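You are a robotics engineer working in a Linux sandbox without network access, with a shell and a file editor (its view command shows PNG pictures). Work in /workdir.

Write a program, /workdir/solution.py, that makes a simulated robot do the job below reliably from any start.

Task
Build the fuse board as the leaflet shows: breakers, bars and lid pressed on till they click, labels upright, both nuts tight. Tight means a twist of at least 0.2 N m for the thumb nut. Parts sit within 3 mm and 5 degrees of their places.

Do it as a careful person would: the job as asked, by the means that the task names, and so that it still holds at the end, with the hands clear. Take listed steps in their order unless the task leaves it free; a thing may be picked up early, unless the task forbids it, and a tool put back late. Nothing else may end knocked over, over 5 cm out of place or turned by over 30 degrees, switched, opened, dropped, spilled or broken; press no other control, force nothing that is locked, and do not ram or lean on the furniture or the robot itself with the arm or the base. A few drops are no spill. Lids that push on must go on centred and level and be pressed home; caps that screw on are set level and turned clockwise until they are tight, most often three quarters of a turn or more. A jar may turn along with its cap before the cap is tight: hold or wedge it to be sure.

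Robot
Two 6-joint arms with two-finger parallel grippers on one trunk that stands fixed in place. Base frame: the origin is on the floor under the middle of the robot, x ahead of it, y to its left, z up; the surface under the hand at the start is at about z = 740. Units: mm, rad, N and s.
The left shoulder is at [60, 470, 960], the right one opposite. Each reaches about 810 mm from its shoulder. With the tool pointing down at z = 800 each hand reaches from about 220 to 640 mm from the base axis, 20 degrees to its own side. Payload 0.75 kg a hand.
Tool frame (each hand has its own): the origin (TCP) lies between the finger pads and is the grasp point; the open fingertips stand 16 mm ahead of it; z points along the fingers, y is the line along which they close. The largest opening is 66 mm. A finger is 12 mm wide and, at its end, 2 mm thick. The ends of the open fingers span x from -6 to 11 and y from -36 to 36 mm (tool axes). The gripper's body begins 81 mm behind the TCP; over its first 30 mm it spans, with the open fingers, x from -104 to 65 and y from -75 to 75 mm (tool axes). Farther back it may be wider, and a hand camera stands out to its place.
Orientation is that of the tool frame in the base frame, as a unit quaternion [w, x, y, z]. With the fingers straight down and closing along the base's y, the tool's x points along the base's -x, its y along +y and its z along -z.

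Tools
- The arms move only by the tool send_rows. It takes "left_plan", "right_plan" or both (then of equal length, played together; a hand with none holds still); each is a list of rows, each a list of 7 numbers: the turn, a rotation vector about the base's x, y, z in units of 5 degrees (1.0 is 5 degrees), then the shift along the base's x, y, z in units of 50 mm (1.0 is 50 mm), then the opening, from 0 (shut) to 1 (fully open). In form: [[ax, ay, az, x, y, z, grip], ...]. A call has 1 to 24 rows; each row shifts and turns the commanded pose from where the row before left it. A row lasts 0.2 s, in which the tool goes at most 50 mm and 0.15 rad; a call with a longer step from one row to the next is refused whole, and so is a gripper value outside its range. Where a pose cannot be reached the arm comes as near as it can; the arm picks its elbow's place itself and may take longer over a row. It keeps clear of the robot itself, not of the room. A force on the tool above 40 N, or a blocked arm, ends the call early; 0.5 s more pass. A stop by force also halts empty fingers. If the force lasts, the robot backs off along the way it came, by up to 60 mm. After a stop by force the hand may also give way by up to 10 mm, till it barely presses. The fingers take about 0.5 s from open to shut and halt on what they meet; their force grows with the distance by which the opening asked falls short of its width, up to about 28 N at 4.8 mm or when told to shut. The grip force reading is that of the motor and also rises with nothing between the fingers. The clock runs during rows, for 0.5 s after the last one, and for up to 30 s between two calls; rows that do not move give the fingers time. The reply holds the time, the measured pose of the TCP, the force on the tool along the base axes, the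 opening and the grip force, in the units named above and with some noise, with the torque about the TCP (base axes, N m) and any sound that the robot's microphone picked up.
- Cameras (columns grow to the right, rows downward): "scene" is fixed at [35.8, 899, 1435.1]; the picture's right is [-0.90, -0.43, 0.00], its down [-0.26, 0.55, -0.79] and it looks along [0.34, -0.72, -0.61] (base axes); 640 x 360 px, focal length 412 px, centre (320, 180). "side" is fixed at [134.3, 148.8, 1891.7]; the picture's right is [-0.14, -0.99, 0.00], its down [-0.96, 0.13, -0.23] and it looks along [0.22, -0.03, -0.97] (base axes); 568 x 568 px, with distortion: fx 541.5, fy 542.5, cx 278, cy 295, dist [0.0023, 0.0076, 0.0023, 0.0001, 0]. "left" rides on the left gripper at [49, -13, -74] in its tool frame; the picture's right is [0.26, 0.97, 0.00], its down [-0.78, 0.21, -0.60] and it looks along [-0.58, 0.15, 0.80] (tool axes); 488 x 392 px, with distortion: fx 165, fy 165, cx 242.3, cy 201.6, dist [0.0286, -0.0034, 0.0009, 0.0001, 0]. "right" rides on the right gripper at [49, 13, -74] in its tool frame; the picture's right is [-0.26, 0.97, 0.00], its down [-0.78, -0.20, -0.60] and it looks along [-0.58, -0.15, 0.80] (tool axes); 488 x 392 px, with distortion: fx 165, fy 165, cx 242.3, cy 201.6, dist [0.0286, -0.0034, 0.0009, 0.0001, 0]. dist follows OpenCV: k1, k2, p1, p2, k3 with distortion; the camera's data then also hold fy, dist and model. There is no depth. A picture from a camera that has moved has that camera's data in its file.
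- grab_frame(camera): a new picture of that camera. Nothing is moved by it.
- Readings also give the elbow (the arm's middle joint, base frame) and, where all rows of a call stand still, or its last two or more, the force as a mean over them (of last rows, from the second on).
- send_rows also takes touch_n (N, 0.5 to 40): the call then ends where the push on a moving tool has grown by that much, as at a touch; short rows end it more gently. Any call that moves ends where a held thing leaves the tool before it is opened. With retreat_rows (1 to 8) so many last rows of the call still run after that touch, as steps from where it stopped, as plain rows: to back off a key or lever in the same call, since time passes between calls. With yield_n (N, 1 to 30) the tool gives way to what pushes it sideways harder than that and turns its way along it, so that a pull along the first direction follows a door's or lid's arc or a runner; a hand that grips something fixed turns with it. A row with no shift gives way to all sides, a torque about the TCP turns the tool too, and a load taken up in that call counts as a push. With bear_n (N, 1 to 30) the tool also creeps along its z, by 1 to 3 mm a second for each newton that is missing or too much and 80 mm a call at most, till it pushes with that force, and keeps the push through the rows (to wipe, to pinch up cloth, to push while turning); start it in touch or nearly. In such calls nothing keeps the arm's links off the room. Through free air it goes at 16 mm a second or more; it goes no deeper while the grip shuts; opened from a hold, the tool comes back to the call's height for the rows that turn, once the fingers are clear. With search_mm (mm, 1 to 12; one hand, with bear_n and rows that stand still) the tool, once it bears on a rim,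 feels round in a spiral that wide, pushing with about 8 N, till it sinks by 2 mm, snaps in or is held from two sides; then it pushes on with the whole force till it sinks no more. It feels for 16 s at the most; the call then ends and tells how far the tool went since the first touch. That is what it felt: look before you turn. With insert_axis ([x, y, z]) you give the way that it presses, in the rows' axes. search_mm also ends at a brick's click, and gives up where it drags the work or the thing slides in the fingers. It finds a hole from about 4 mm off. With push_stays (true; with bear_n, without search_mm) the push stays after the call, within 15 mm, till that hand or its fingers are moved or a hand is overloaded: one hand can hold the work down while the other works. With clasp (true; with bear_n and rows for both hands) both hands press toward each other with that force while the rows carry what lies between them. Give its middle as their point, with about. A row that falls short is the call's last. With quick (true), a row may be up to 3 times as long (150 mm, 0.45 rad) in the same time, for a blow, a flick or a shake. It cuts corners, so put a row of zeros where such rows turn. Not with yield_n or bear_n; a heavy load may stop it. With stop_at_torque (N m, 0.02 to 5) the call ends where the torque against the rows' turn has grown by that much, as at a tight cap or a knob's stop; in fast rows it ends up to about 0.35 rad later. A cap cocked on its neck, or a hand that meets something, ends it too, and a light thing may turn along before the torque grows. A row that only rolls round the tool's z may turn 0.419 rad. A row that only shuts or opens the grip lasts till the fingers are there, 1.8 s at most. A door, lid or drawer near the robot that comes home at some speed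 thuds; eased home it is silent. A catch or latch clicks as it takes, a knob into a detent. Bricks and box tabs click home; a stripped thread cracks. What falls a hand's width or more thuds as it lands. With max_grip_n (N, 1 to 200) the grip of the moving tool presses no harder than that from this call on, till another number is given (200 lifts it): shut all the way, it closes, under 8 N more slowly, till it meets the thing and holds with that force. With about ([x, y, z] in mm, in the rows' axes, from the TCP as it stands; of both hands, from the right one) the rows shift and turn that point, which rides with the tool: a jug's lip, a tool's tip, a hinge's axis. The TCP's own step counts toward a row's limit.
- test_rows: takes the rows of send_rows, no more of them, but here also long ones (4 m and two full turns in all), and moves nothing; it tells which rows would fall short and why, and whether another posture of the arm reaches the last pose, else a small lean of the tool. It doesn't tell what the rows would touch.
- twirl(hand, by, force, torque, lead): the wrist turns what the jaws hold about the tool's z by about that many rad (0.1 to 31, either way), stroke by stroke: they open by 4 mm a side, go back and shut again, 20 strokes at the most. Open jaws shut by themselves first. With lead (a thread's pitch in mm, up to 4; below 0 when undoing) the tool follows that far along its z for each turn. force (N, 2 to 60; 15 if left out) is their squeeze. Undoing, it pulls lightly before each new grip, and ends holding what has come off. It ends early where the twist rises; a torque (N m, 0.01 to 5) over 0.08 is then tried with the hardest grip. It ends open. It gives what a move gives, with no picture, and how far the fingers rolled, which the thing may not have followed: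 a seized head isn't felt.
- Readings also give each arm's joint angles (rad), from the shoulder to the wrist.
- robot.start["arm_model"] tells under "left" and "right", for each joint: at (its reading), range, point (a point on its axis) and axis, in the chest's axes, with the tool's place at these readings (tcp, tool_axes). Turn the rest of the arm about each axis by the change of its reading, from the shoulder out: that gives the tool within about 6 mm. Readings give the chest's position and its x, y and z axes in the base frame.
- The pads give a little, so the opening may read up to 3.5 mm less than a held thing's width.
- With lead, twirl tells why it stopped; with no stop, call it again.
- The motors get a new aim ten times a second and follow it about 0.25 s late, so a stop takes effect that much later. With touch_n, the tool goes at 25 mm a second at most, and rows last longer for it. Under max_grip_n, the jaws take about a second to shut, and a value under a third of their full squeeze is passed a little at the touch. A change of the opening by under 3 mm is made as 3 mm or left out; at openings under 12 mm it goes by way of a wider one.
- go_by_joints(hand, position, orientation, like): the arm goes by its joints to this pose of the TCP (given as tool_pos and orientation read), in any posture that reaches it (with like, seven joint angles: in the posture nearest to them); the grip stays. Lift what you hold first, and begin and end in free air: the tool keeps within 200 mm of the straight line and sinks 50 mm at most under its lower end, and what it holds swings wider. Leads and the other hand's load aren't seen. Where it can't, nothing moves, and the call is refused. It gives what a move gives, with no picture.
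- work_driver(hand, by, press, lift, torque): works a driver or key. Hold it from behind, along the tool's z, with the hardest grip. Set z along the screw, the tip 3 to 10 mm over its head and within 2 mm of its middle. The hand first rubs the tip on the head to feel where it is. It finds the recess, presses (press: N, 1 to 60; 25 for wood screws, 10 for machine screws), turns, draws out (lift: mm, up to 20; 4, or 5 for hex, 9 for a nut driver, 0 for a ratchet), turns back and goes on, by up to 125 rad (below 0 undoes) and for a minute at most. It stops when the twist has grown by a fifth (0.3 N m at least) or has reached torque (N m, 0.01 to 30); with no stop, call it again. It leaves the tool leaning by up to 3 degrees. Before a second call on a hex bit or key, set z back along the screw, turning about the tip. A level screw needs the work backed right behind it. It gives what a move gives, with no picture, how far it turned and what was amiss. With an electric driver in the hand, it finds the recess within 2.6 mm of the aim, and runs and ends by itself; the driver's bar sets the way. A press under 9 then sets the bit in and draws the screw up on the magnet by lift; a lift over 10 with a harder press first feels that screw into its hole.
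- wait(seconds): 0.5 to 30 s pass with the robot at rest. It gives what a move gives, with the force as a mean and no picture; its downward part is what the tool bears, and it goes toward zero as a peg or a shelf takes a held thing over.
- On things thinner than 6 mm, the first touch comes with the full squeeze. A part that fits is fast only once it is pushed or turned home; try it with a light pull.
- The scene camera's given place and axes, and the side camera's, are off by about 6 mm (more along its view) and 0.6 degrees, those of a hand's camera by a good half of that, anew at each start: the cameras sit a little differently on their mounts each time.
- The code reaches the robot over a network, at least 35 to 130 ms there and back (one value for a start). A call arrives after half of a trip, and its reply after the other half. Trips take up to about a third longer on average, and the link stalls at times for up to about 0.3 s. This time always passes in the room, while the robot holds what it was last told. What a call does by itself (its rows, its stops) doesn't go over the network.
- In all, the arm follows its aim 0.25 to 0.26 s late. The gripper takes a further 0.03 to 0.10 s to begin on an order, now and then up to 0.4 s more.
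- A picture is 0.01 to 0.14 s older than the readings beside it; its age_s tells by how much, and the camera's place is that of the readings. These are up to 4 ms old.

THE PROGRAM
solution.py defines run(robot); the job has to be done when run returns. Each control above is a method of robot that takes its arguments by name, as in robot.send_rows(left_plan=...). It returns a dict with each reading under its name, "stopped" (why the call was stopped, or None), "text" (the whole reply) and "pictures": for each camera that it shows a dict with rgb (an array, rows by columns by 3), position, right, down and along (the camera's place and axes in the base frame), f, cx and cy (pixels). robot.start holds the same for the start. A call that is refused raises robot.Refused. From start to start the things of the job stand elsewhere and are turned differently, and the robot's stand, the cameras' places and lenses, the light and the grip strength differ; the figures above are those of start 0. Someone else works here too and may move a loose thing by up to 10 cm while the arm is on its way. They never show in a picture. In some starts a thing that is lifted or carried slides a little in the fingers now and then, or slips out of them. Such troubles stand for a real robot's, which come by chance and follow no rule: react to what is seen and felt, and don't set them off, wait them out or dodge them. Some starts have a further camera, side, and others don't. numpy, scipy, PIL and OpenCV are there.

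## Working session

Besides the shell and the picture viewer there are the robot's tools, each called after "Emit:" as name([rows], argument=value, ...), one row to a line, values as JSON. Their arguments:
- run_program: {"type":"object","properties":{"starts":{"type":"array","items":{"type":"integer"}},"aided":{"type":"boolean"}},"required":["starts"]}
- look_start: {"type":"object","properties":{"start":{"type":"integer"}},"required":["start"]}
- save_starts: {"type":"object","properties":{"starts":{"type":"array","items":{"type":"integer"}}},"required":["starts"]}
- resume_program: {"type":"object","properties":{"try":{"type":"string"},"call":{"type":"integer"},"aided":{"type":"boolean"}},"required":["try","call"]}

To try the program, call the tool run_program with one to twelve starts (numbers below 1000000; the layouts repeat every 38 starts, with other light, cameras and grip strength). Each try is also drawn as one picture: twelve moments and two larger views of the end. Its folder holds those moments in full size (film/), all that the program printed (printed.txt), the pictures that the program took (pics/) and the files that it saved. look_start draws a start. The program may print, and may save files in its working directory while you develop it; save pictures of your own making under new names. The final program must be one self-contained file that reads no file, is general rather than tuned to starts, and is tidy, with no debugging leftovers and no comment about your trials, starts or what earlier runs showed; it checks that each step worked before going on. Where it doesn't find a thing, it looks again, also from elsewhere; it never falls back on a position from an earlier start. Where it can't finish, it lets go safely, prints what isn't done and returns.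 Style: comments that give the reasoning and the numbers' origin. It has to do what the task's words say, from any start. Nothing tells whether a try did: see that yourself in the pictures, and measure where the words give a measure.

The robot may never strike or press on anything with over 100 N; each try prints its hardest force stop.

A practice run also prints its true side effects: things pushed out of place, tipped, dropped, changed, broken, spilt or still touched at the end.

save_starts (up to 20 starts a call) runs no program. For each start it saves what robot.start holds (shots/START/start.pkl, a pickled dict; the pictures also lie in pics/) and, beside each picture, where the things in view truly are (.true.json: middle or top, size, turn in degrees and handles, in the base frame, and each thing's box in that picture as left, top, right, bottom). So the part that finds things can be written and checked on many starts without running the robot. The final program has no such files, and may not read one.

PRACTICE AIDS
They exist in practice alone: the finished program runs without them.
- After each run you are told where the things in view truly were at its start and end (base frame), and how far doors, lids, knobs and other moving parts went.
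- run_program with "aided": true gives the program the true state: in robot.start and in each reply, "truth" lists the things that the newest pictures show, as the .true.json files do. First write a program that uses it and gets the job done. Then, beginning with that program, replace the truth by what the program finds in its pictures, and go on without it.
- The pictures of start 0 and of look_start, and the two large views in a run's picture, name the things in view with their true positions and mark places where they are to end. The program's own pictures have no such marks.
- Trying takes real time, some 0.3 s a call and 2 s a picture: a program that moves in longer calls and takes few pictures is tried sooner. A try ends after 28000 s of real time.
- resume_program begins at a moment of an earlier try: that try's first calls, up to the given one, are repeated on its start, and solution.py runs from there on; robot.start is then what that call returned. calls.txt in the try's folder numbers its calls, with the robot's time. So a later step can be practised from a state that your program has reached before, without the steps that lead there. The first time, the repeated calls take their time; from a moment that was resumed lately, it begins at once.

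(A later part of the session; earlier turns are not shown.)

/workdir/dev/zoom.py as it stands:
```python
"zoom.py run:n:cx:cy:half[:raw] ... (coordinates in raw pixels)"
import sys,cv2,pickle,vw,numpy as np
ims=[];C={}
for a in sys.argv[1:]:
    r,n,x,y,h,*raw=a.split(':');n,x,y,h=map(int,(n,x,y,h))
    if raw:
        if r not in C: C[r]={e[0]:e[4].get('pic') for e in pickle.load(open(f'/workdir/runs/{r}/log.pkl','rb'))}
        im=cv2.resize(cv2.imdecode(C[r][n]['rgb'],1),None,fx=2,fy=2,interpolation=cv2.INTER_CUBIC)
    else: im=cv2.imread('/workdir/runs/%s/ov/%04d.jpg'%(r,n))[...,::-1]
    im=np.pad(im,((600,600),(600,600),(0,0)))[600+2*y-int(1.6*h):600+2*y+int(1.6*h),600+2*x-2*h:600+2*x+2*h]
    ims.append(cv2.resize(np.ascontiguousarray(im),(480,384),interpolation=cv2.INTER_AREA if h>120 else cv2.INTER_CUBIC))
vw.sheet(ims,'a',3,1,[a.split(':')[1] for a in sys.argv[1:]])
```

View /workdir/v/a.png

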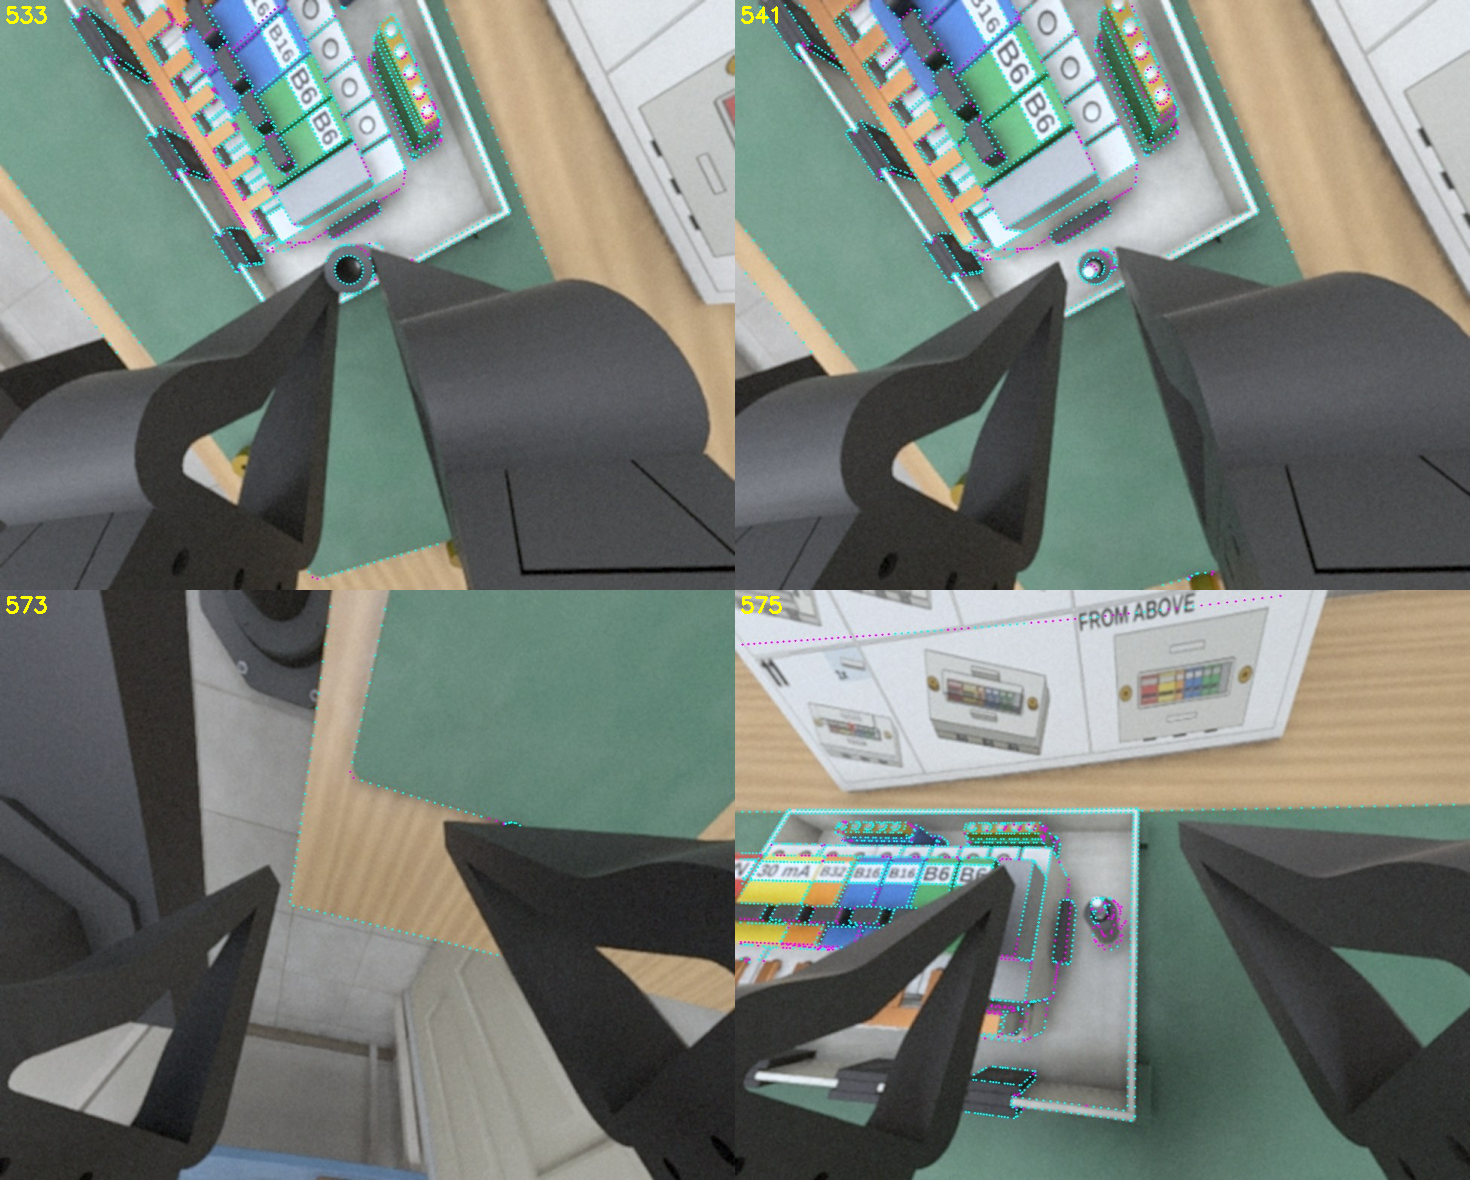

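```bash
cd /workdir; grep "^ *[0-9]* base" runs/018_start207/out.txt; awk '$1>=936' runs/018_start207/out.txt | grep -v "line err\|recover" | cut -c1-200 | head -130; cat src/45_scene.py
```

```text
  23 base [-536.4 -100.6 -753.2] grommet [-251, 13, -2] t90 | grommet [-126, 143, 11] t0 | grommet [-184, 9, 11] t0 | neutral [-174, -160, 7] t90 | earth [-134, -279, 6] t90 | main [70, -356, 20] t89 | trip [-87, -183, 18] t89 | orange [48, -264, 38] t1 | blue [48, -203, 38] t1 | blue [-62, -363, 38] t1 | green [-62, -274, 38] t1 | green [-62, -319, 38] t1 | blank [-176, -402, 7] t90 | comb [-139, 11, 12] t0 | sleeve [-229, -86, 20] t0 | sleeve [103, -417, 12] t0 | cover [-1, 316, 23] t0 | nut [-220, -303, 8] t0 | nut [-12, -426, 0] t0 | lid [-218, 127, 25] t92
 937    look l fixed 0.83 hand [0.7 0.1 1. ]  
 939    look l fixed 0.78 hand [ 0.2  0.2 -0.1]  
 941    look l fixed 0.78 hand [-0.9 -0.5 -1. ]  
 941     take lid False [-228.3  178.8   25.2] share 0.50 of 1 tilt 94 gain 2413/3543 [  8.1 -21.3  -8.2][-0.9 -4.9 -3.9]
 943    look l fixed 0.79 hand [0.6 0.2 1. ]  
 943     take lid True [-229.2  179.    30.8] share 0.53 of 1 tilt 93 gain 2257/3522 [  7.4 -20.9  -6.2][ 0.  -4.7 -5.5]
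 943   make_room
 943   revisit
 945    look l fixed 0.66 hand [ 0.  -0.3  0.7]  
 945 !! lid: the lid is not where it was
 945   make_room
 945   revisit
 947    look l fixed 0.76 hand [ 0.2  0.2 -0. ]  
 947     take lid False [-206.6  183.1   17.3] share 0.49 of 1 tilt 126 gain -2468/4271 [18.6 -4.5 -8.6][-14.4 -32.4   0.1]
 947     take lid False [-235.7  196.3   31.4] share 0.40 of 1 tilt 80 gain 1899/3134 [ -5.9 -30.6   0.8][-9.   8.7  0.9]
 947 !! lid: no hand can bring the lid to its seat
 947   make_room
 947   revisit
 949    look l fixed 0.81 hand [ 0.5 -0.  -0.2]  
 949     take lid True [-202.6  167.6    8.7] share 0.45 of 1 tilt 139 gain -4139/4271 [ 19.1 -20.1 -15.3][  6.  -47.5 -12.2]
 949 !! lid: the lid is not where it was
 949   make_room
 949   revisit
 951    look l fixed 0.82 hand [-0.1  0.1 -0.4]  
 951 !! lid: the lid is not where it was
 951   seek
 953    look l fixed 0.77 hand [-0.1  0.4  0.2]  
 955    look l fixed 0.63 hand [-0.  -0.1 -0.7]  
 955   seek
 957    look l fixed 0.74 hand [0.1 0.1 0.9]  
 959    look l fixed 0.75 hand [ 0.3 -0.5  0. ]  
 961    look l fixed 0.77 hand [ 0.2  0.2 -0. ]  
 963    look l fixed 0.76 hand [-0.9 -0.  -0. ]  
 963     take lid False [-227.7  177.5    5.9] share 0.47 of 1 tilt 89 gain 7084/8638 [ -1.4  -2.3 -23.9][14.9 -0.4  2.1]
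 963     take lid False [-227.2  179.9    1.7] share 0.47 of 1 tilt 92 gain 7582/8916 [  2.   -8.5 -30.3][ 6.9 -5.2 -0.4]
 963     take lid True [-226.9  177.3    7.3] share 0.47 of 1 tilt 90 gain 6857/8698 [  1.   -9.4 -26.3][12.8 -2.7  0.2]
 963   make_room
 963   revisit
 965    look l fixed 0.74 hand [ 0.5 -0.1 -0.1]  
 965     take lid False [-222.4  180.     5.7] share 0.44 of 1 tilt 92 gain 1266/2368 [-1.4  0.5 -1.8][-1.1 -7.4  1. ]
 965 !! lid: the lid is not where it was
 965   seek
 967    look l fixed 0.75 hand [-0.1  0.2  0.3]  
 969    look l fixed 0.75 hand [ 0.1 -0.3  0.1]  
 969     take lid False [-227.7  176.9   16.5] share 0.46 of 1 tilt 94 gain 4474/5063 [  0.3  -9.3 -14.5][21.2  0.6  2.4]
 969     take lid False [-227.9  176.9   15.7] share 0.47 of 1 tilt 94 gain 4535/5083 [ -1.   -6.2 -13.4][19.9  2.5  2.5]
 969     take lid True [-228.3  176.9   16.7] share 0.47 of 1 tilt 95 gain 4461/5166 [  0.   -9.9 -13. ][20.3  2.   2.3]
 969   seek
 969   make_room
 969   revisit
 971    look l fixed 0.74 hand [0.2 0.4 0.1]  
 971 !! lid: no hand can bring the lid to its seat
 971   make_room
 971   revisit
 973    look l fixed 0.77 hand [-0.5 -0.4  0. ]  
 973     take lid False [-228.9  173.8   15. ] share 0.44 of 1 tilt 90 gain 2391/2117 [0.5 1.5 0.9][10.4 -1.3  0.7]
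 973     take lid False [-244.   179.8   11.6] share 0.52 of 1 tilt 136 gain 2706/5485 [-20.3 -12.4 -18.7][-8.6 51.8  0.2]
 973     take lid False [-244.2  180.7   14.3] share 0.59 of 1 tilt 138 gain 2592/5539 [-16.1  12.6 -22. ][-6.  46.7 -3.8]
 973 !! lid: no hand can bring the lid to its seat
 973   make_room
 973   revisit
 975    look l fixed 0.73 hand [0.7 0.5 0.1]  
 975 !! lid: no hand can bring the lid to its seat
 975   make_room
 975   revisit
 977    look l fixed 0.75 hand [-0.1 -0.1 -0.2]  
 977     take lid False [-232.8  173.7    9.6] share 0.47 of 1 tilt 97 gain 3364/2728 [-1.3  1.2 -1.2][1.3 2.8 1.9]
 977     take lid False [-225.4  185.4   21.7] share 0.49 of 1 tilt 80 gain 3125/2351 [ 2.1 14.2 -9. ][-23.   -9.6  -0.7]
 977     take lid True [-222.5  184.7   33.9] share 0.65 of 1 tilt 87 gain 1311/2483 [  8.3 -30.8   2. ][-0.3 -7.5 -1.4]
 977 !! lid: the lid is not where it was
 977   make_room
 977   revisit
 979    look l fixed 0.79 hand [-0.3 -0.2  0.3]  
 979     take lid False [-220.2  170.5   21.9] share 0.46 of 1 tilt 87 gain 959/2166 [  3.4 -14.8  -8.8][19.7 -5.8 -1.5]
 979 !! lid: the lid is not where it was
 979   make_room
 979   revisit
 981    look l fixed 0.82 hand [ 0.2 -0.5 -0.1]  
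 981 !! lid: the lid is not where it was
 981   seek
 983    look l fixed 0.73 hand [-0.1  0.8 -0.1]  
 985    look l fixed 0.73 hand [ 0.1 -0.7  0.2]  
 985     take lid False [-223.8  172.3   23.1] share 0.48 of 1 tilt 88 gain 3518/4951 [  6.5 -20.5 -10.9][28.9 -9.1 -0.6]
 985     take lid False [-223.4  172.7   21.1] share 0.48 of 1 tilt 88 gain 3417/4969 [  4.1 -19.8 -12.1][23.8 -4.5  1.5]
 985     take lid False [-227.8  177.3   15.1] share 0.46 of 1 tilt 93 gain 4648/5025 [  1.   -7.6 -15. ][17.5  9.3 -1.3]
 985     take lid False [-224.8  177.1   24. ] share 0.49 of 1 tilt 88 gain 3707/5044 [ 3.2 -9.4 -8.8][26.2 -5.5  0.8]
 985     take lid True [-225.1  187.9   23. ] share 0.43 of 1 tilt 84 gain 3667/5889 [ 2.4 -0.6 -6.8][ 5.7 -8.1  0.9]
 985   seek
 985   make_room
 985   revisit
 987    look l fixed 0.74 hand [-0.1  0.4 -0.1]  
 987     take lid True [-241.8  185.7   11.7] share 0.53 of 1 tilt 125 gain 3688/4670 [-14.4  -3.4 -10.2][-23.7  39.9  -6.3]
 987 !! lid: the lid is not where it was
 987   make_room
 987   revisit
 989    look l fixed 0.77 hand [-0.2 -0.1  0.4]  
 989 !! lid: the lid is not where it was
 989   make_room
 989   revisit
 991    look l fixed 0.78 hand [0.2 0.  0.1]  
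 991 !! lid: no hand can bring the lid to its seat
 991   make_room
 991   revisit
 993    look l fixed 0.72 hand [-0.1 -0.1 -0.7]  
 993 !! lid: the lid is not where it was
 993   make_room
 993   revisit
 995    look l fixed 0.82 hand [0.2 0.1 0. ]  
 995 !! lid: no hand can bring the lid to its seat
 996 !! Not done: lid
 996 !! end t 1963 wall 3399 wait 3017 pics 174


# ---------------------------------------------------------------- the scene

def first_gain(picture):
    """A guess at the gains that take out a camera's colour cast: the palest things in view are white."""
    pixels = np.asarray(picture['rgb'], float)[::3, ::3].reshape(-1, 3)
    pale = pixels.min(1)
    return RGB[COLOUR['white']] / np.median(pixels[pale >= np.percentile(pale, 96)], 0)


class Hand:
    """What is known of one hand: its pose, the place of its camera, its opening and what it holds."""

    def __init__(self, name, scene, start):
        self.name, self.tool = name, Tool(1 if name == 'right' else -1, scene.base)
        self.mount = Frame(inv(read_pose(start, name)) @ camera_pose(start['pictures'][name]), self.tool)
        self.opening, self.held, self.gain, self.pictures, self.seen_at = OPEN, None, None, 0, np.zeros(6)
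        # The joints read 1 to 3 degrees off; the camera sits some 3 mm and 0.3 degrees off its drawn place.
        scene.belief.admit(self.tool, np.repeat([2 * DEG, WANDER], 6))
        scene.belief.admit(self.mount, spreads((3, 2, 4), 0.35))

    def fingers(self):
        """Both blades, then the coarser parts of the gripper, which only serve to mask what they hide."""
        sides = [(side, pose(p=Y * side * self.opening / 2)) for side in (1, -1)]
        return ([Thing(('blade', side), T, self.tool, plain=False) for side, T in sides]
                + [Thing(('knuckle', side), T, self.tool, plain=False) for side, T in sides]
                + [Thing('palm', np.eye(4), self.tool, plain=False)])


class Part(Thing):
    """A part of the board. Its pose is None while it isn't found. It remembers the grasps that failed on it."""

    def __init__(self, kind):
        super().__init__(kind)
        self.seat, self.last, self.failed = None, None, []
        # For a grommet: how often it was found upside down.
        self.upsets = 0
        # For a nut: its turns on the stud, the signs that it is tight, and how often it was seen to be down.
        self.turns, self.signs, self.downs = None, 0, 0
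        # The twists that were read while it turned; the joints' friction alone makes about 0.1 N m.
        self.torques = [0.1]

    def lose(self):
        self.last, self.local = self.last if self.local is None else self.middle, None


class Scene:
    """All things in the mat's frame, whose origin lies under the middle of the housing."""

    def __init__(self, start):
        self.belief, self.bench = Belief(), Frame(np.eye(4))
        # The housing stands within the left arm's reach, on a level table whose top is at z = 740.
        self.base = Frame(pose(p=(-560, -90, -748)))
        self.belief.admit(self.base, spreads((45, 65, 3), (0.1, 0.1, 0.5)))
        self.mat, self.table, self.housing = (Thing(k, np.eye(4), self.bench) for k in ('mat', 'table', 'housing'))
        self.belief.admit(self.housing, spreads((1, 1, 0.1), (0.02, 0.02, 0.2)))
        self.belief.admit(self.table, spreads(0.01, 0.001))
        self.fixed, self.parts = [self.mat, self.table, self.housing], [Part(kind) for kind, _ in SEATS]
        for part in self.parts:
            self.belief.admit(part, np.zeros(6))
        # The leaflet stands behind the housing. It is only kept clear of, as is the robot's own trunk.
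        self.leaflet = Thing('leaflet', pose(p=(165, -25, 0)), self.bench)
        self.hazards = [self.leaflet, Thing('trunk', np.eye(4), self.base)]
        self.hands, self.surveyed = {name: Hand(name, self, start) for name in ('left', 'right')}, False

    @property
    def things(self):
        return self.fixed + [part for part in self.parts if part.local is not None]

    @property
    def loose(self):
        return [part for part in self.parts if part.local is not None and part.parent is self.bench]

    @property
    def beside_mat(self):
        return [part for part in self.loose if self.mat.shape.outside((part.middle * (1, 1, 0) - 4 * Z)[None])[0] > 0]

    @property
    def lost(self):
        return [part for part in self.parts if part.local is None]

    @property
    def built(self):
        return self.fixed + [part for part in self.parts if part.seat is not None]

    def share(self, edges):
        """How much of the edges of what is built was found; where little of them shows, it counts as a half."""
        shown, matched = sum(edges.agreement(thing) for thing in self.built)
        return (matched + 40) / (shown + 80)

    def merit(self, edges, places):
        """How well a picture is explained, in points of edge. Those of loose parts, whose places are less sure,
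        count less. To have the base or the housing far from their former places costs up to 100."""
        built, loose = (sum(edges.agreement(thing)[1] for thing in things) for things in (self.built, self.loose))
        jump = max(norm((frame.T - T)[:3, 3]) for frame, T in zip((self.base, self.housing), places))
        return built + 0.3 * loose - min(jump ** 2 / 2, 100) * self.surveyed

    # Three reasons for a picture to fit badly. Each adds to the doubt and returns the things to seek as one.

    def arm_misjudged(self, hand):
        self.belief.loosen(hand.tool, np.repeat([0.7 * DEG, 0], 6))
        self.belief.loosen(hand.mount, spreads(0.5, 0.1))
        self.belief.loosen(self.base, spreads((4, 4, 1), (0.03, 0.03, 0.2)))
        return self.built

    def mat_slid(self, hand):
        self.belief.loosen(hand.tool, np.repeat([0, 0.003], 6))
        self.belief.loosen(self.housing, spreads((1, 1, 0), (0, 0, 0.4)))
        for frame in self.base, self.table:
            self.belief.loosen(frame, spreads((10, 10, 0), (0, 0, 1.5)), np.zeros(3))
        return [thing for thing in self.built if thing is not self.table]

    def housing_slid(self, hand):
        self.belief.loosen(hand.tool, np.repeat([0, 0.003], 6))
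        self.belief.loosen(self.housing, spreads((8, 8, 1), (0.7, 0.5, 4)))
        return [thing for thing in self.built if thing not in (self.mat, self.table)]

    def register(self, view, sought):
        """Finds things that move as one in a picture, while they are still much in doubt. Tells how well."""
        belief, found = self.belief, []
        before = belief.memory()
        for attempt in range(4 if self.surveyed else 12):
            belief.recall(before)
            # The cover passes for the housing in a blurred picture, so the search starts from several places.
            if attempt:
                belief.apply(dice.multivariate_normal(belief.moved, belief.P, check_valid='ignore'))
            for step in (0.8, 0.25):
                belief.seek(view, self.things, sought, step)
            found.append((self.share(belief.fit([view], self.things, self.built, 4)[0]), belief.memory()))
            if found[-1][0] > 0.56:
                break
        share, after = max(found, key=lambda entry: entry[0])
        belief.recall(after if share > 0.42 else before)
        return share

    def see(self, hand, picture):
        """Corrects the hand and all things that its picture shows. Returns the edges that were sought.
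        The camera's place is reckoned from the tool's reading, by which the arm is also steered."""
        belief, tool = self.belief, hand.tool
        kept = 0.9 * np.exp(-norm(tool.q - hand.seen_at) / 0.5)
        belief.fade(tool, np.repeat([1, kept], 6), WANDER)
        tool.wander, hand.seen_at = tool.wander * kept, tool.q
        view = View(picture, hand.mount, first_gain(picture) if hand.gain is None else hand.gain, hand.fingers())
        sought = self.things
        if hand.pictures == 0:
            belief.seek(view, [], view.riders[:2], 1.2)
            belief.fit([view], [], view.riders[:2], 3)
        if hand.pictures < 4 and hand.held is None:
            sought += view.riders[:2]
        if belief.doubt(hand.mount, self.bench, place(view.T, Z * 200)) > 6:
            self.register(view, self.built)
        before, places = belief.memory(), (self.base.T, self.housing.T)
        edges = belief.fit([view], self.things, sought)[0]
        share = self.share(edges)
        # With all in place, half of the edges or more are found; in the first pictures, from afar, fewer.
        if share < (0.45 if self.surveyed else 0.3):
            readings = [(self.merit(edges, places), belief.memory(), edges)]
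            for reason in (self.mat_slid, self.housing_slid) if self.surveyed else (self.arm_misjudged,):
                belief.recall(before)
                if self.register(view, reason(hand)) > share + 0.11:
                    edges = belief.fit([view], self.things, sought)[0]
                    readings.append((self.merit(edges, places), belief.memory(), edges))
            _, after, edges = max(readings, key=lambda reading: reading[0])
            belief.recall(after)
        if hand.pictures < 4:
            hand.gain = self.true_gain(view)
            view.balance(hand.gain)
        if hand.pictures < 2:
            # The first pictures are taken from afar, where a wrong edge is easily matched.
            self.arm_misjudged(hand)
        hand.pictures += 1
        return edges

    def true_gain(self, view):
        """The gains that give the mat its known colour, averaged with those of the pictures before."""
        grid, _, colour, tones = view.render(self.things, 8)
        mat = colour == COLOUR['mat']
        if mat.sum() < 100:
            return view.gain
        return np.sqrt(view.gain * np.median(tones[mat] / (view.read(grid, view.raw)[mat] + 0.5), 0))
```

```bash
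cd /workdir; grep -n "lid" runs/018_start207/out.txt | head -30 | cut -c1-200; ./py dev/zoom.py 018_start207:945:244:196:244:r 018_start207:947:244:196:244:r 018_start207:963:244:196:244:r 018_start207:969:244:196:244:r 018_start207:973:244:196:244:r 018_start207:985:244:196:244:r; ls runs/018_start207/film | head -20
```

```text
6:  23     take lid False [-224.3  188.9   19.2] share 0.49 of 1 tilt 86 gain 4856/5730 [ -1.8  25.9 -10.6][-21.    7.8   1. ]
7:  23     take lid False [-219.3  156.5   15.2] share 0.58 of 1 tilt 93 gain 3860/5203 [  6.   23.4 -16.4][-24.3  -0.7   6.7]
8:  23     take lid False [-220.1  185.3   12.2] share 0.50 of 1 tilt 94 gain 4990/6231 [  2.1  21.2 -18.3][-6.4  4.2  1.4]
9:  23     take lid True [-218.4  126.6   24.6] share 0.57 of 1 tilt 92 gain 2973/5001 [ 8.3 24.2 -5.4][-3.1 -1.6  4.8]
10:  23 base [-536.4 -100.6 -753.2] grommet [-251, 13, -2] t90 | grommet [-126, 143, 11] t0 | grommet [-184, 9, 11] t0 | neutral [-174, -160, 7] t90 | earth [-134, -279, 6] t90 | main [70, -356, 20] t
68:  73     take lid False [-178.5  199.7   31.3] share 0.43 of 1 tilt 116 gain 230/487 [ 9.1 17.3 -0.6][  6.1 -13.8   3.7]
120: 124     take lid False [-238.2  208.6   14.1] share 0.50 of 1 tilt 11 gain 1283/1655 [ -4.3 -27.1  -0.7][ -6.9 -10.4   1.7]
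121: 124     take lid False [-225.7  225.5   29.1] share 0.49 of 1 tilt 90 gain 908/895 [  5.4 -12.4   0.2][-1.7  1.8 11.7]
227: 233     take lid False [-224.2  159.9   20.8] share 0.48 of 1 tilt 89 gain 1741/3318 [  2.9 -31.3 -10.1][30.   1.4 -8.9]
501: 497     take lid True [ 37.8 427.8  41.2] share 0.60 of 1 tilt 65 gain 519/480 [-1.   9.4  3.2][15.  -9.8  5.8]
555: 546     take lid False [256.6 -96.6   4.1] share 0.44 of 1 tilt 0 gain 1547/2312 [9.2 7.2 0.1][-0.1 -0.   9. ]
556: 546     take lid False [ 261.1 -101.8    4. ] share 0.43 of 1 tilt 0 gain 1569/2652 [-0.5  1.9  0. ][-0.1 -0.1  2.4]
824: 912 == lid t 1725 wall 3097 wait 2832 pics 133
841: 941     take lid False [-228.3  178.8   25.2] share 0.50 of 1 tilt 94 gain 2413/3543 [  8.1 -21.3  -8.2][-0.9 -4.9 -3.9]
843: 943     take lid True [-229.2  179.    30.8] share 0.53 of 1 tilt 93 gain 2257/3522 [  7.4 -20.9  -6.2][ 0.  -4.7 -5.5]
847: 945 !! lid: the lid is not where it was
852: 947     take lid False [-206.6  183.1   17.3] share 0.49 of 1 tilt 126 gain -2468/4271 [18.6 -4.5 -8.6][-14.4 -32.4   0.1]
853: 947     take lid False [-235.7  196.3   31.4] share 0.40 of 1 tilt 80 gain 1899/3134 [ -5.9 -30.6   0.8][-9.   8.7  0.9]
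854: 947 !! lid: no hand can bring the lid to its seat
859: 949     take lid True [-202.6  167.6    8.7] share 0.45 of 1 tilt 139 gain -4139/4271 [ 19.1 -20.1 -15.3][  6.  -47.5 -12.2]
860: 949 !! lid: the lid is not where it was
865: 951 !! lid: the lid is not where it was
875: 963     take lid False [-227.7  177.5    5.9] share 0.47 of 1 tilt 89 gain 7084/8638 [ -1.4  -2.3 -23.9][14.9 -0.4  2.1]
876: 963     take lid False [-227.2  179.9    1.7] share 0.47 of 1 tilt 92 gain 7582/8916 [  2.   -8.5 -30.3][ 6.9 -5.2 -0.4]
877: 963     take lid True [-226.9  177.3    7.3] share 0.47 of 1 tilt 90 gain 6857/8698 [  1.   -9.4 -26.3][12.8 -2.7  0.2]
881: 965     take lid False [-222.4  180.     5.7] share 0.44 of 1 tilt 92 gain 1266/2368 [-1.4  0.5 -1.8][-1.1 -7.4  1. ]
882: 965 !! lid: the lid is not where it was
887: 969     take lid False [-227.7  176.9   16.5] share 0.46 of 1 tilt 94 gain 4474/5063 [  0.3  -9.3 -14.5][21.2  0.6  2.4]
888: 969     take lid False [-227.9  176.9   15.7] share 0.47 of 1 tilt 94 gain 4535/5083 [ -1.   -6.2 -13.4][19.9  2.5  2.5]
889: 969     take lid True [-228.3  176.9   16.7] share 0.47 of 1 tilt 95 gain 4461/5166 [  0.   -9.9 -13. ][20.3  2.   2.3]
00_0s.png
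01_64s.png
02_111s.png
03_200s.png
04_314s.png
05_482s.png
06_663s.png
07_863s.png
08_1068s.png
09_1314s.png
10_1620s.png
11_1963s.png
```

View /workdir/v/a.png

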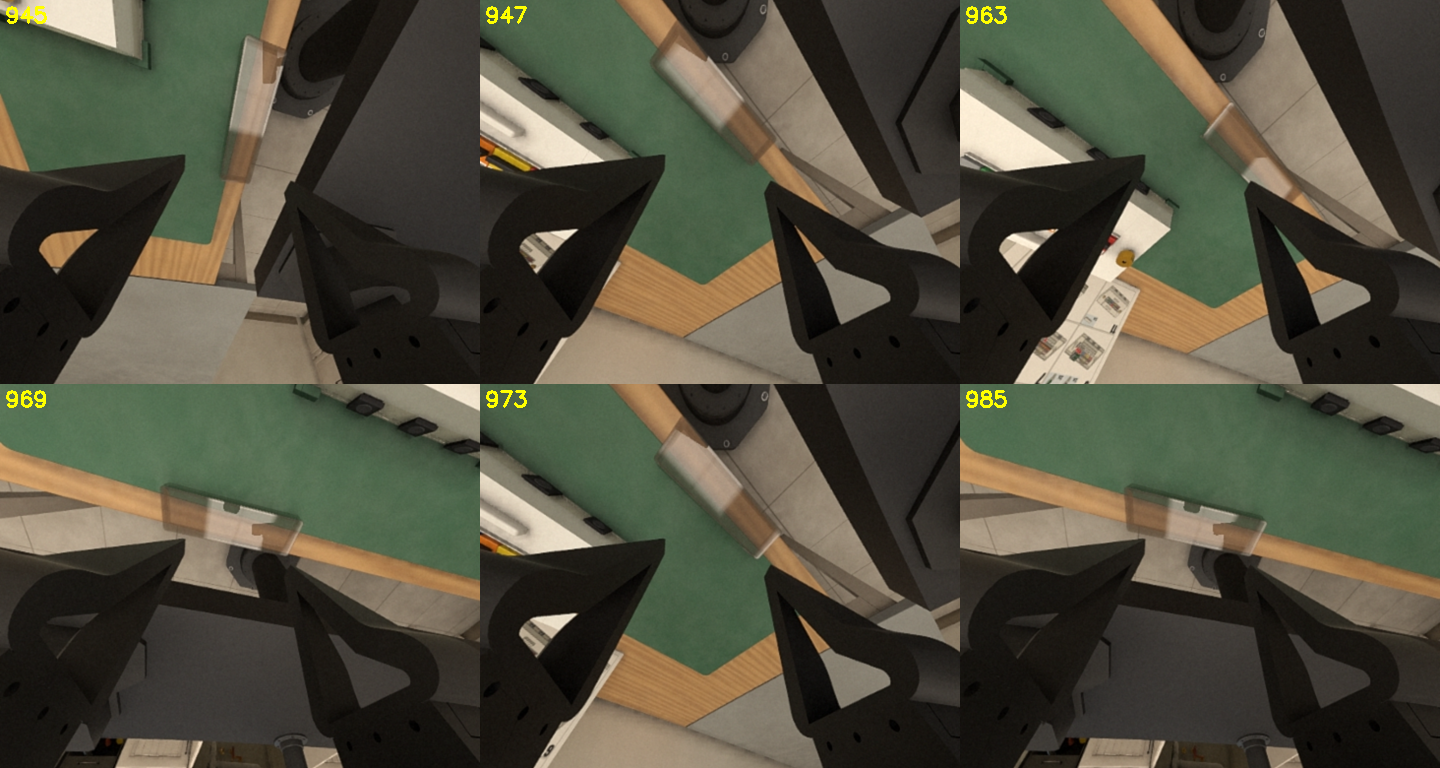

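```bash
cd /workdir; grep -l -i "lid" shots/17/pics/*.true.json shots/17/*.json 2>/dev/null; ./py dev/zoom.py 018_start207:945:260:110:100:r 018_start207:947:240:100:90:r 018_start207:963:300:160:80:r 018_start207:969:235:135:90:r 018_start207:973:244:110:90:r 018_start207:985:244:135:90:r; ls runs/018_start207/st
```

```text
121.pkl
151.pkl
183.pkl
219.pkl
23.pkl
251.pkl
292.pkl
339.pkl
380.pkl
414.pkl
437.pkl
461.pkl
489.pkl
506.pkl
525.pkl
54.pkl
543.pkl
621.pkl
71.pkl
912.pkl
```

View /workdir/v/a.png

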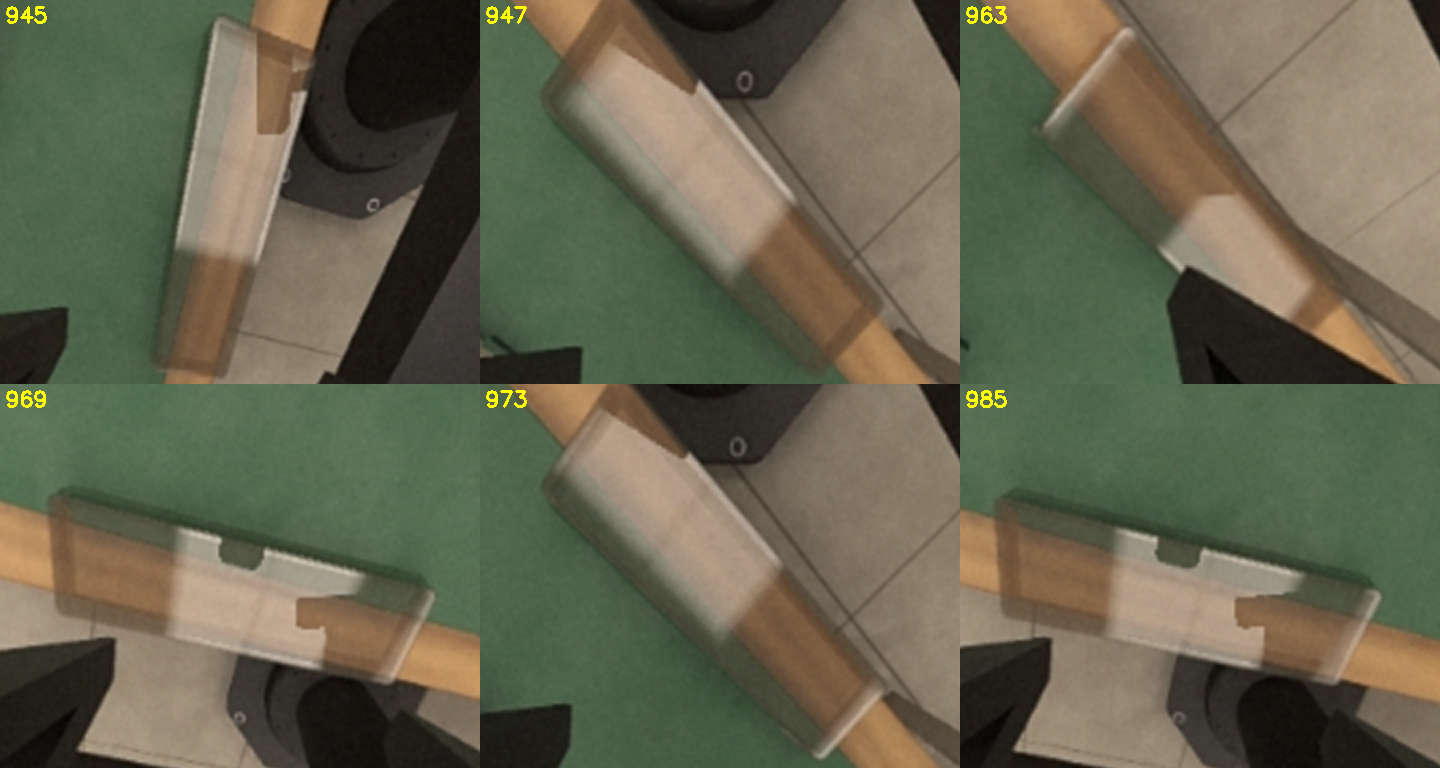

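View /workdir/runs/018_start207/film/11_1963s.png

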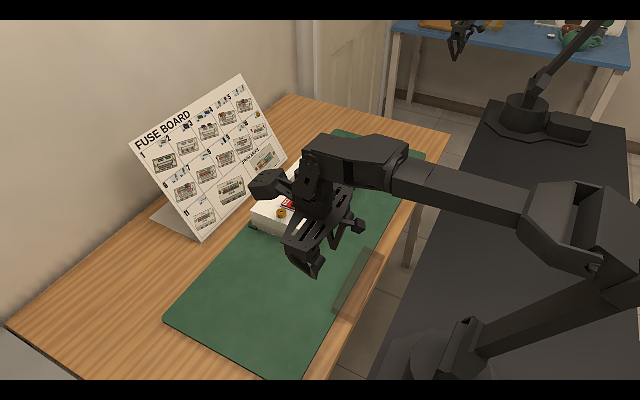

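```bash
cd /workdir; cat dev/reg.py; ls dev; cat src/30_sight.py
```

```text
import sys,pickle,os;sys.path[:0]=['/workdir/dev','/workdir']
import mk;globals().update(mk.load())
np.set_printoptions(precision=1,suppress=True,linewidth=220)
old=Scene.merit
def found(s,e,p):
    r=old(s,e,p);print('      found %.0f share %.2f'%(r,s.share(e)),gap(B,s.base.T)[:3],gap(H,s.housing.T)[:3]);return r
Scene.merit=found
for run in sys.argv[1:]:
    ns=sorted({int(l.split()[0]) for l in open(f'/workdir/runs/{run}/out.txt') if ' register ' in l})
    L={e[0]:e for e in pickle.load(open(f'/workdir/runs/{run}/log.pkl','rb'))}
    for n in ns[:30]:
        f=f'/workdir/runs/{run}/hold/{n}.pkl'
        if not os.path.exists(f): continue
        s,name=pickle.load(open(f,'rb'));p=dict(L[n][4]['pic']);p['rgb']=cv2.imdecode(p['rgb'],1)
        h=s.hands[name];s.belief.loosen(h.held, spreads((0.7, 0.2, 0.7), (0.6, 1.2, 0.6)), PADS)
        B,H=s.base.T,s.housing.T;print(run,n,h.held.kind);s.see(h,p);print('   ->',gap(B,s.base.T)[:3],gap(H,s.housing.T)[:3])
__pycache__
ba0.py
camT.pkl
ed.py
ex0.py
found0.pkl
found1.pkl
found14.pkl
found15.pkl
found16.pkl
found2.pkl
found3.pkl
found37.pkl
found5.pkl
found7.pkl
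found8.pkl
found9.pkl
fp.json
fuzz.sh
h.py
k0.py
lg.sh
m0.py
mk.py
mock.py
mounts.pkl
objT.pkl
ov.py
ovs.py
p1.py
p1.sh
p2.py
p3.py
pr2.json
pr3.json
pv.py
q.py
reg.py
st.pkl
st2.pkl
st3.pkl
sv.py
t1.py
t10.py
t11.py
t12.py
t13.py
t14.py
t15.py
t2.py
t20.py
t21.py
t22.py
t23.py
t24.py
t25.py
t26.py
t27.py
t28.py
t29.py
t3.py
t30.py
t4.py
t5.py
t6.py
t7.py
t8.py
t9.py
u1.py
u2.py
u3.py
u4.py
u5.py
u6.py
v0.py
vw.py
x0.py
zoom.py


# ---------------------------------------------------------------- pictures

class Frame:
    """A pose that is fixed to a parent's, or to the housing's if it has none."""

    def __init__(self, local=None, parent=None):
        self.local, self.parent = local, parent

    @property
    def T(self):
        return self.local if self.parent is None else self.parent.T @ self.local

    @property
    def mean(self):
        """All that a correction changes."""
        return self.local

    @mean.setter
    def mean(self, value):
        self.local = value

    def correct(self, step):
        self.local = nudged(self.local, step)

    def fix_to(self, parent):
        self.local, self.parent = inv(parent.T) @ self.T, parent

    def twists(self):
        """How each number of a correction moves this frame: the shift at the origin and the turn, by columns."""
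        axes = np.eye(3) if self.parent is None else self.parent.T[:3, :3]
        return np.block([[axes, np.cross(self.T[:3, 3], axes.T).T], [np.zeros((3, 3)), axes]])


class Thing(Frame):
    """A frame with a shape. It is plain if that shape is exact, so that edges which pass behind it are of use."""

    def __init__(self, kind, local=None, parent=None, plain=True):
        super().__init__(local, parent)
        self.kind, self.shape, self.plain = kind, SHAPES[kind], plain

    @property
    def middle(self):
        return place(self.T, self.shape.middle)


def camera_pose(picture):
    """Where a picture's camera is said to be in the base frame, with x to the right, y down and z along."""
    axes = np.array([picture['right'], picture['down'], picture['along']], float).T
    return pose(Rotation.from_matrix(axes).as_matrix(), picture['position'])


class View:
    """One picture, with the frame of its camera and the things that only this picture shows: the fingers."""

    def __init__(self, picture, camera, gain, riders=()):
        self.raw = np.asarray(picture['rgb'], np.uint8)
        self.height, self.width = self.raw.shape[:2]
        self.camera, self.riders = camera, list(riders)
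        self.f = np.array([picture['f'], picture.get('fy', picture['f'])], float)
        self.centre = np.array([picture['cx'], picture['cy']], float)
        self.dist = np.array(picture.get('dist', np.zeros(5)), float)
        self.balance(gain)

    @property
    def T(self):
        return self.camera.T

    def balance(self, gain):
        self.gain = np.asarray(gain, np.float32)
        self.image = cv2.GaussianBlur(self.raw * self.gain, (0, 0), 0.6)

    def freeze(self):
        """Pins the camera and its riders where they are now, so that the picture stays of use later."""
        self.camera = Frame(self.T)
        self.riders = [Thing(rider.kind, rider.T, plain=False) for rider in self.riders]

    def pixels(self, points):
        """Pixels of points in the camera's frame; those far out of view stay out of it."""
        xy = points[..., :2] / np.maximum(points[..., 2:], 1e-3)
        x, y = xy[..., 0], xy[..., 1]
        k1, k2, p1, p2, k3 = self.dist.tolist()
        xx, yy = np.minimum(x * x, 4.5), np.minimum(y * y, 4.5)
        r2 = np.minimum(xx + yy, 4.5)
        radial = 1 + r2 * (k1 + r2 * (k2 + r2 * k3))
        skew = 2 * np.clip(x * y, -2.25, 2.25)
        (fx, fy), (cx, cy) = self.f.tolist(), self.centre.tolist()
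        return np.stack([(x * radial + p1 * skew + p2 * (r2 + 2 * xx)) * fx + cx,
                         (y * radial + p2 * skew + p1 * (r2 + 2 * yy)) * fy + cy], -1)

    def project(self, points):
        return self.pixels(place(inv(self.T), points))

    def slopes(self, pixels):
        """The rays through pixels, as x / z and y / z."""
        K = np.array([[self.f[0], 0, self.centre[0]], [0, self.f[1], self.centre[1]], [0, 0, 1]])
        return cv2.undistortPoints(np.asarray(pixels, float).reshape(-1, 1, 2), K, self.dist)[:, 0]

    def shows(self, pixels, margin=3):
        u, v = pixels[..., 0], pixels[..., 1]
        return (u >= margin) & (v >= margin) & (u <= self.width - 1 - margin) & (v <= self.height - 1 - margin)

    def read(self, pixels, image=None):
        """Interpolated values at an array (rows, columns, 2) of pixels."""
        return cv2.remap(self.image if image is None else image, pixels.astype(np.float32), None,
                         cv2.INTER_LINEAR, borderMode=cv2.BORDER_REPLICATE)

    def cast_of(self, things):
        """(thing, pose in the camera's frame) for the riders and for those things whose place is known."""
        back = inv(self.T)
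        return [(thing, back @ thing.T) for thing in [*things, *self.riders] if thing.local is not None]

    def render(self, things, stride):
        """Pixels of a grid, and the depth, colour and shaded tone that the things should have there."""
        grid = np.stack(np.meshgrid(np.arange(0, self.width, stride), np.arange(0, self.height, stride)), -1)
        depth, _, colour, normal = trace(self.cast_of(things), self.slopes(grid))
        shape = grid.shape[:2]
        return grid, depth.reshape(shape), colour.reshape(shape), self.tones(colour, normal).reshape(*shape, 3)

    def tones(self, colour, normal):
        """Light comes from above: an upright face has about 0.55 of the brightness of a level one."""
        return RGB[colour] * (0.55 + 0.45 * np.clip(normal @ self.T[2, :3], -0.3, 1))[..., None]


def trace(cast, slopes):
    """Depth, index in the cast (-1 for none), colour and normal of what each ray meets first."""
    slopes = slopes.astype(np.float32)
    rays = np.c_[slopes, np.ones(len(slopes), np.float32)]
    depth = np.full(len(rays), np.inf, np.float32)
    who, colour = np.full(len(rays), -1), np.zeros(len(rays), int)
    normal = np.zeros((len(rays), 3), np.float32)
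    for index, (thing, T) in enumerate(cast):
        shape = thing.shape
        corners = place(T, shape.boxes)
        flat = corners[..., :2] / np.maximum(corners[..., 2:], 0.1)
        low, high = flat.min(1), flat.max(1)
        ahead = corners[..., 2] > 0.1
        # A piece that reaches behind the camera may show anywhere, one wholly behind it nowhere.
        low[~ahead.all(1)], high[~ahead.all(1)] = -9, 9
        low[~ahead.any(1)], high[~ahead.any(1)] = 9, -9
        near = np.flatnonzero(((slopes > low.min(0)) & (slopes < high.max(0))).all(1))
        x, y = slopes[near, :1], slopes[near, 1:]
        ray, piece = np.nonzero((x > low[:, 0]) & (x < high[:, 0]) & (y > low[:, 1]) & (y < high[:, 1]))
        ray = near[ray]
        normals = shape.planes[..., :3] @ T[:3, :3].T.astype(np.float32)
        offsets = normals @ T[:3, 3].astype(np.float32) - shape.planes[..., 3]
        for group, faces in ((shape.count[piece] <= 6, 6), (shape.count[piece] > 6, MOST_FACES)):
            r, p = ray[group], piece[group]
            if not len(r):
                continue
            rate = np.einsum('kfi,ki->kf', normals[p, :faces], rays[r])
            reach = offsets[p, :faces] / np.where(np.abs(rate) < 1e-9, 1e-9, rate)
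            entry = np.where(rate < 0, reach, -np.inf)
            face, enter = entry.argmax(1), entry.max(1)
            hits = np.flatnonzero((enter < np.where(rate >= 0, reach, np.inf).min(1)) & (enter > 0)
                                  & (enter < depth[r]))
            hits = hits[np.argsort(-enter[hits])]       # the nearest hit is written last
            r, p = r[hits], p[hits]
            depth[r], who[r], colour[r], normal[r] = enter[hits], index, shape.colour[p], normals[p, face[hits]]
    return depth, who, colour, normal


class Edges:
    """The points on the edges of the sought things that a view should show, and the step in colour at each."""

    def __init__(self, view, things, sought):
        self.view = view
        cast = view.cast_of(things)
        self.cast, self.poses = zip(*cast)
        found = [(np.zeros(0, int), np.zeros(0, int), np.zeros((0, 3)), np.zeros((0, 3)), np.zeros(0))]
        for index, (thing, T) in enumerate(cast):
            if thing not in sought:
                continue
            shape = thing.shape
            points, eye = place(T, shape.points), inv(T)[:3, 3] - shape.points
            front1, front2 = dot(shape.n1, eye) > 0, dot(shape.n2, eye) > 0
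            along = shape.along @ T[:3, :3].T
            run = (along[:, :2] - points[:, :2] * along[:, 2:] / np.maximum(points[:, 2:], 1))
            span = norm(run, axis=1) * shape.lengths * view.f[0] / np.maximum(points[:, 2], 1)
            # Points closer than 2.5 px tell the same, so they are thinned, evenly by the golden ratio.
            spaced = np.arange(len(span)) * 0.618034 % 1 < span / 2.5
            keep = np.flatnonzero(np.where(shape.smooth, front1 != front2, front1 | front2 | shape.hollow)
                                  & spaced & (points[:, 2] > 8) & view.shows(view.pixels(points)))
            found.append((np.full(len(keep), index), keep, points[keep], along[keep], span[keep]))
        who, sample, points, along, span = (np.concatenate(column) for column in zip(*found))
        slopes = points[:, :2] / points[:, 2:]
        across = unit(along[:, :2] - slopes * along[:, 2:])[:, ::-1] * (-1, 1)
        aside = across * 1.0 / view.f[0]
        depth, met, colour, normal = (a.reshape(3, len(who), *a.shape[1:]) for a in
                                      trace(cast, np.vstack([slopes, slopes - aside, slopes + aside])))
        tones = view.tones(colour[1:], normal[1:])[:, :, None] * GLEAMS[colour[1:], :, None]
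        steps = tones[1] - tones[0]
        plain = np.array([t.plain for t in self.cast] + [True])[met[1:]]
        hidden = np.minimum(depth[1], depth[2]) < points[:, 2] * 0.85
        crease = (dot(normal[1], normal[2]) < 0.8) | (np.abs(np.minimum(depth[1], 9e3) - depth[2]) > 6)
        # What lies behind all known things may have any colour, but is at least brighter than a black one.
        sure = (norm(steps[:, 0], axis=1) > 28) & ((met[1:] >= 0).all(0) | (colour[1:] == COLOUR['black']).any(0))
        sure &= (colour[1:] != COLOUR['mirror']).all(0)
        keep = ((depth[0] > points[:, 2] - 0.6) & ((met[1] == who) | (met[2] == who)) & (sure | crease)
                & (plain | (met[1:] == who)).all(0) & ~hidden)
        self.who, self.sample = who[keep], sample[keep]
        self.expected = (unit(steps) * sure[:, None, None])[keep].swapaxes(1, 2).astype(np.float32)
        self.sure = sure[keep]
        same = colour[1] == colour[2]
        self.trust = (np.where(same, np.where(sure, 0.5, 0.2), 1.0) * np.where(sure | same, 1, 0.4))[keep]
        self.local, self.heading = np.zeros((2, len(self.who), 3))
        for index in np.unique(self.who):
            mine, shape = self.who == index, self.cast[index].shape
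            self.local[mine], self.heading[mine] = shape.points[self.sample[mine]], shape.along[self.sample[mine]]

    def now(self):
        """The points and their edges' directions in the camera's frame, at the present poses."""
        back = inv(self.view.T)
        self.poses = [T if thing.local is None else back @ thing.T for thing, T in zip(self.cast, self.poses)]
        T = np.array(self.poses)[self.who]
        return (np.einsum('kij,kj->ki', T[:, :3, :3], self.local) + T[:, :3, 3],
                np.einsum('kij,kj->ki', T[:, :3, :3], self.heading))

    def aim(self):
        """Where the points should show, and the directions along and across their edges there."""
        points, along = self.now()
        start = self.view.pixels(points)
        tangent = unit(self.view.pixels(points + along * 0.2) - start)
        self.across = tangent[:, ::-1] * (-1, 1)
        return points, start, tangent

    def match(self, spread):
        """Looks across each edge, about spread px far, for the strongest near step of the right colour."""
        view = self.view
        _, start, tangent = self.aim()
        self.target, self.weight = start, np.zeros(len(start))
        if not len(start):
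            return
        spread = np.broadcast_to(spread, len(start))[:, None]
        reach = np.ceil(1.3 * spread.max())
        offsets = np.arange(-reach - 1, reach + 1.1, 0.5)
        line = start[:, None] + offsets[:, None] * self.across[:, None]
        profile = sum(view.read(line + tangent[:, None] * k) for k in (-1.2, 0, 1.2)) / 3
        change = profile[:, 2:] - profile[:, :-2]
        size = np.sqrt(dot(change, change))
        towards = (change @ self.expected).max(2)
        strength = np.where(self.sure[:, None], towards * np.clip(towards / (size + 1e-6), 0, 1) ** 2, size)
        # Steps count relative to the brightness, so that a dark edge can stand beside a bright one.
        level = np.sqrt(profile[:, 1:-1] @ np.full(3, 1 / 3) + 20) / 11
        middle, offsets = strength[:, 1:-1], offsets[2:-2]
        peak = ((middle >= strength[:, :-2]) & (middle > strength[:, 2:]) & view.shows(line[:, 2:-2], 1)
                & (np.abs(offsets) <= 1.4 * spread))
        merit = np.sqrt(np.clip(middle / level[:, 1:-1], 0, 30)) * np.exp(-0.5 * (offsets / spread) ** 2)
        best = np.where(peak, merit, 0).argmax(1)
        k = np.arange(len(best))
        left, top, right = strength[k, best], strength[k, best + 1], strength[k, best + 2]
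        shift = offsets[best] + 0.25 * np.clip((left - right) / np.minimum(left - 2 * top + right, -1e-6), -1, 1)
        self.target = start + shift[:, None] * self.across
        # Grain makes steps of up to about 3 grey levels a pixel; from 10 on an edge is beyond doubt.
        self.weight = self.trust * peak[k, best] * np.clip((top / level[k, best + 1] - 3) / 7, 0, 1)

    def errors(self):
        """Each point's distance in px from its match, and how a twist of its thing changes that."""
        points, T = self.now()[0], self.view.T
        pull = self.across * self.view.f
        pull = np.c_[pull, -dot(pull, points[:, :2]) / points[:, 2]] / points[:, 2:] @ T[:3, :3].T
        return (dot(self.view.pixels(points) - self.target, self.across),
                np.c_[pull, np.cross(place(T, points), pull)])

    def agreement(self, thing):
        """How much edge of a thing should show, and how much of it is found within about a pixel."""
        if not len(self.who) or thing not in self.cast or thing.local is None:
            return np.zeros(2)
        mine = self.who == self.cast.index(thing)
        return np.array([self.trust[mine].sum(),
                         self.weight[mine] @ np.exp(-0.5 * (self.errors()[0][mine] / 0.8) ** 2)])

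    def contrast(self, moves, blur):
        """For each move of all points in the camera's frame: how well their steps show in the blurred picture."""
        view, points = self.view, self.aim()[0]
        some = np.flatnonzero(self.sure)
        some = some[::len(some) // 260 + 1]
        soft = cv2.GaussianBlur(view.image, (0, 0), blur)
        pixels, aside = view.pixels(place(moves, points[some]).astype(np.float32)), self.across[some] * blur
        change = view.read(pixels + aside, soft) - view.read(pixels - aside, soft)
        towards = (change.swapaxes(0, 1) @ self.expected[some]).max(2).T
        clear = np.tanh(towards / 50) * (towards ** 2 / (dot(change, change) + 1))
        return (clear * view.shows(pixels)) @ self.trust[some] / max(self.trust[some].sum(), 1e-6)
```

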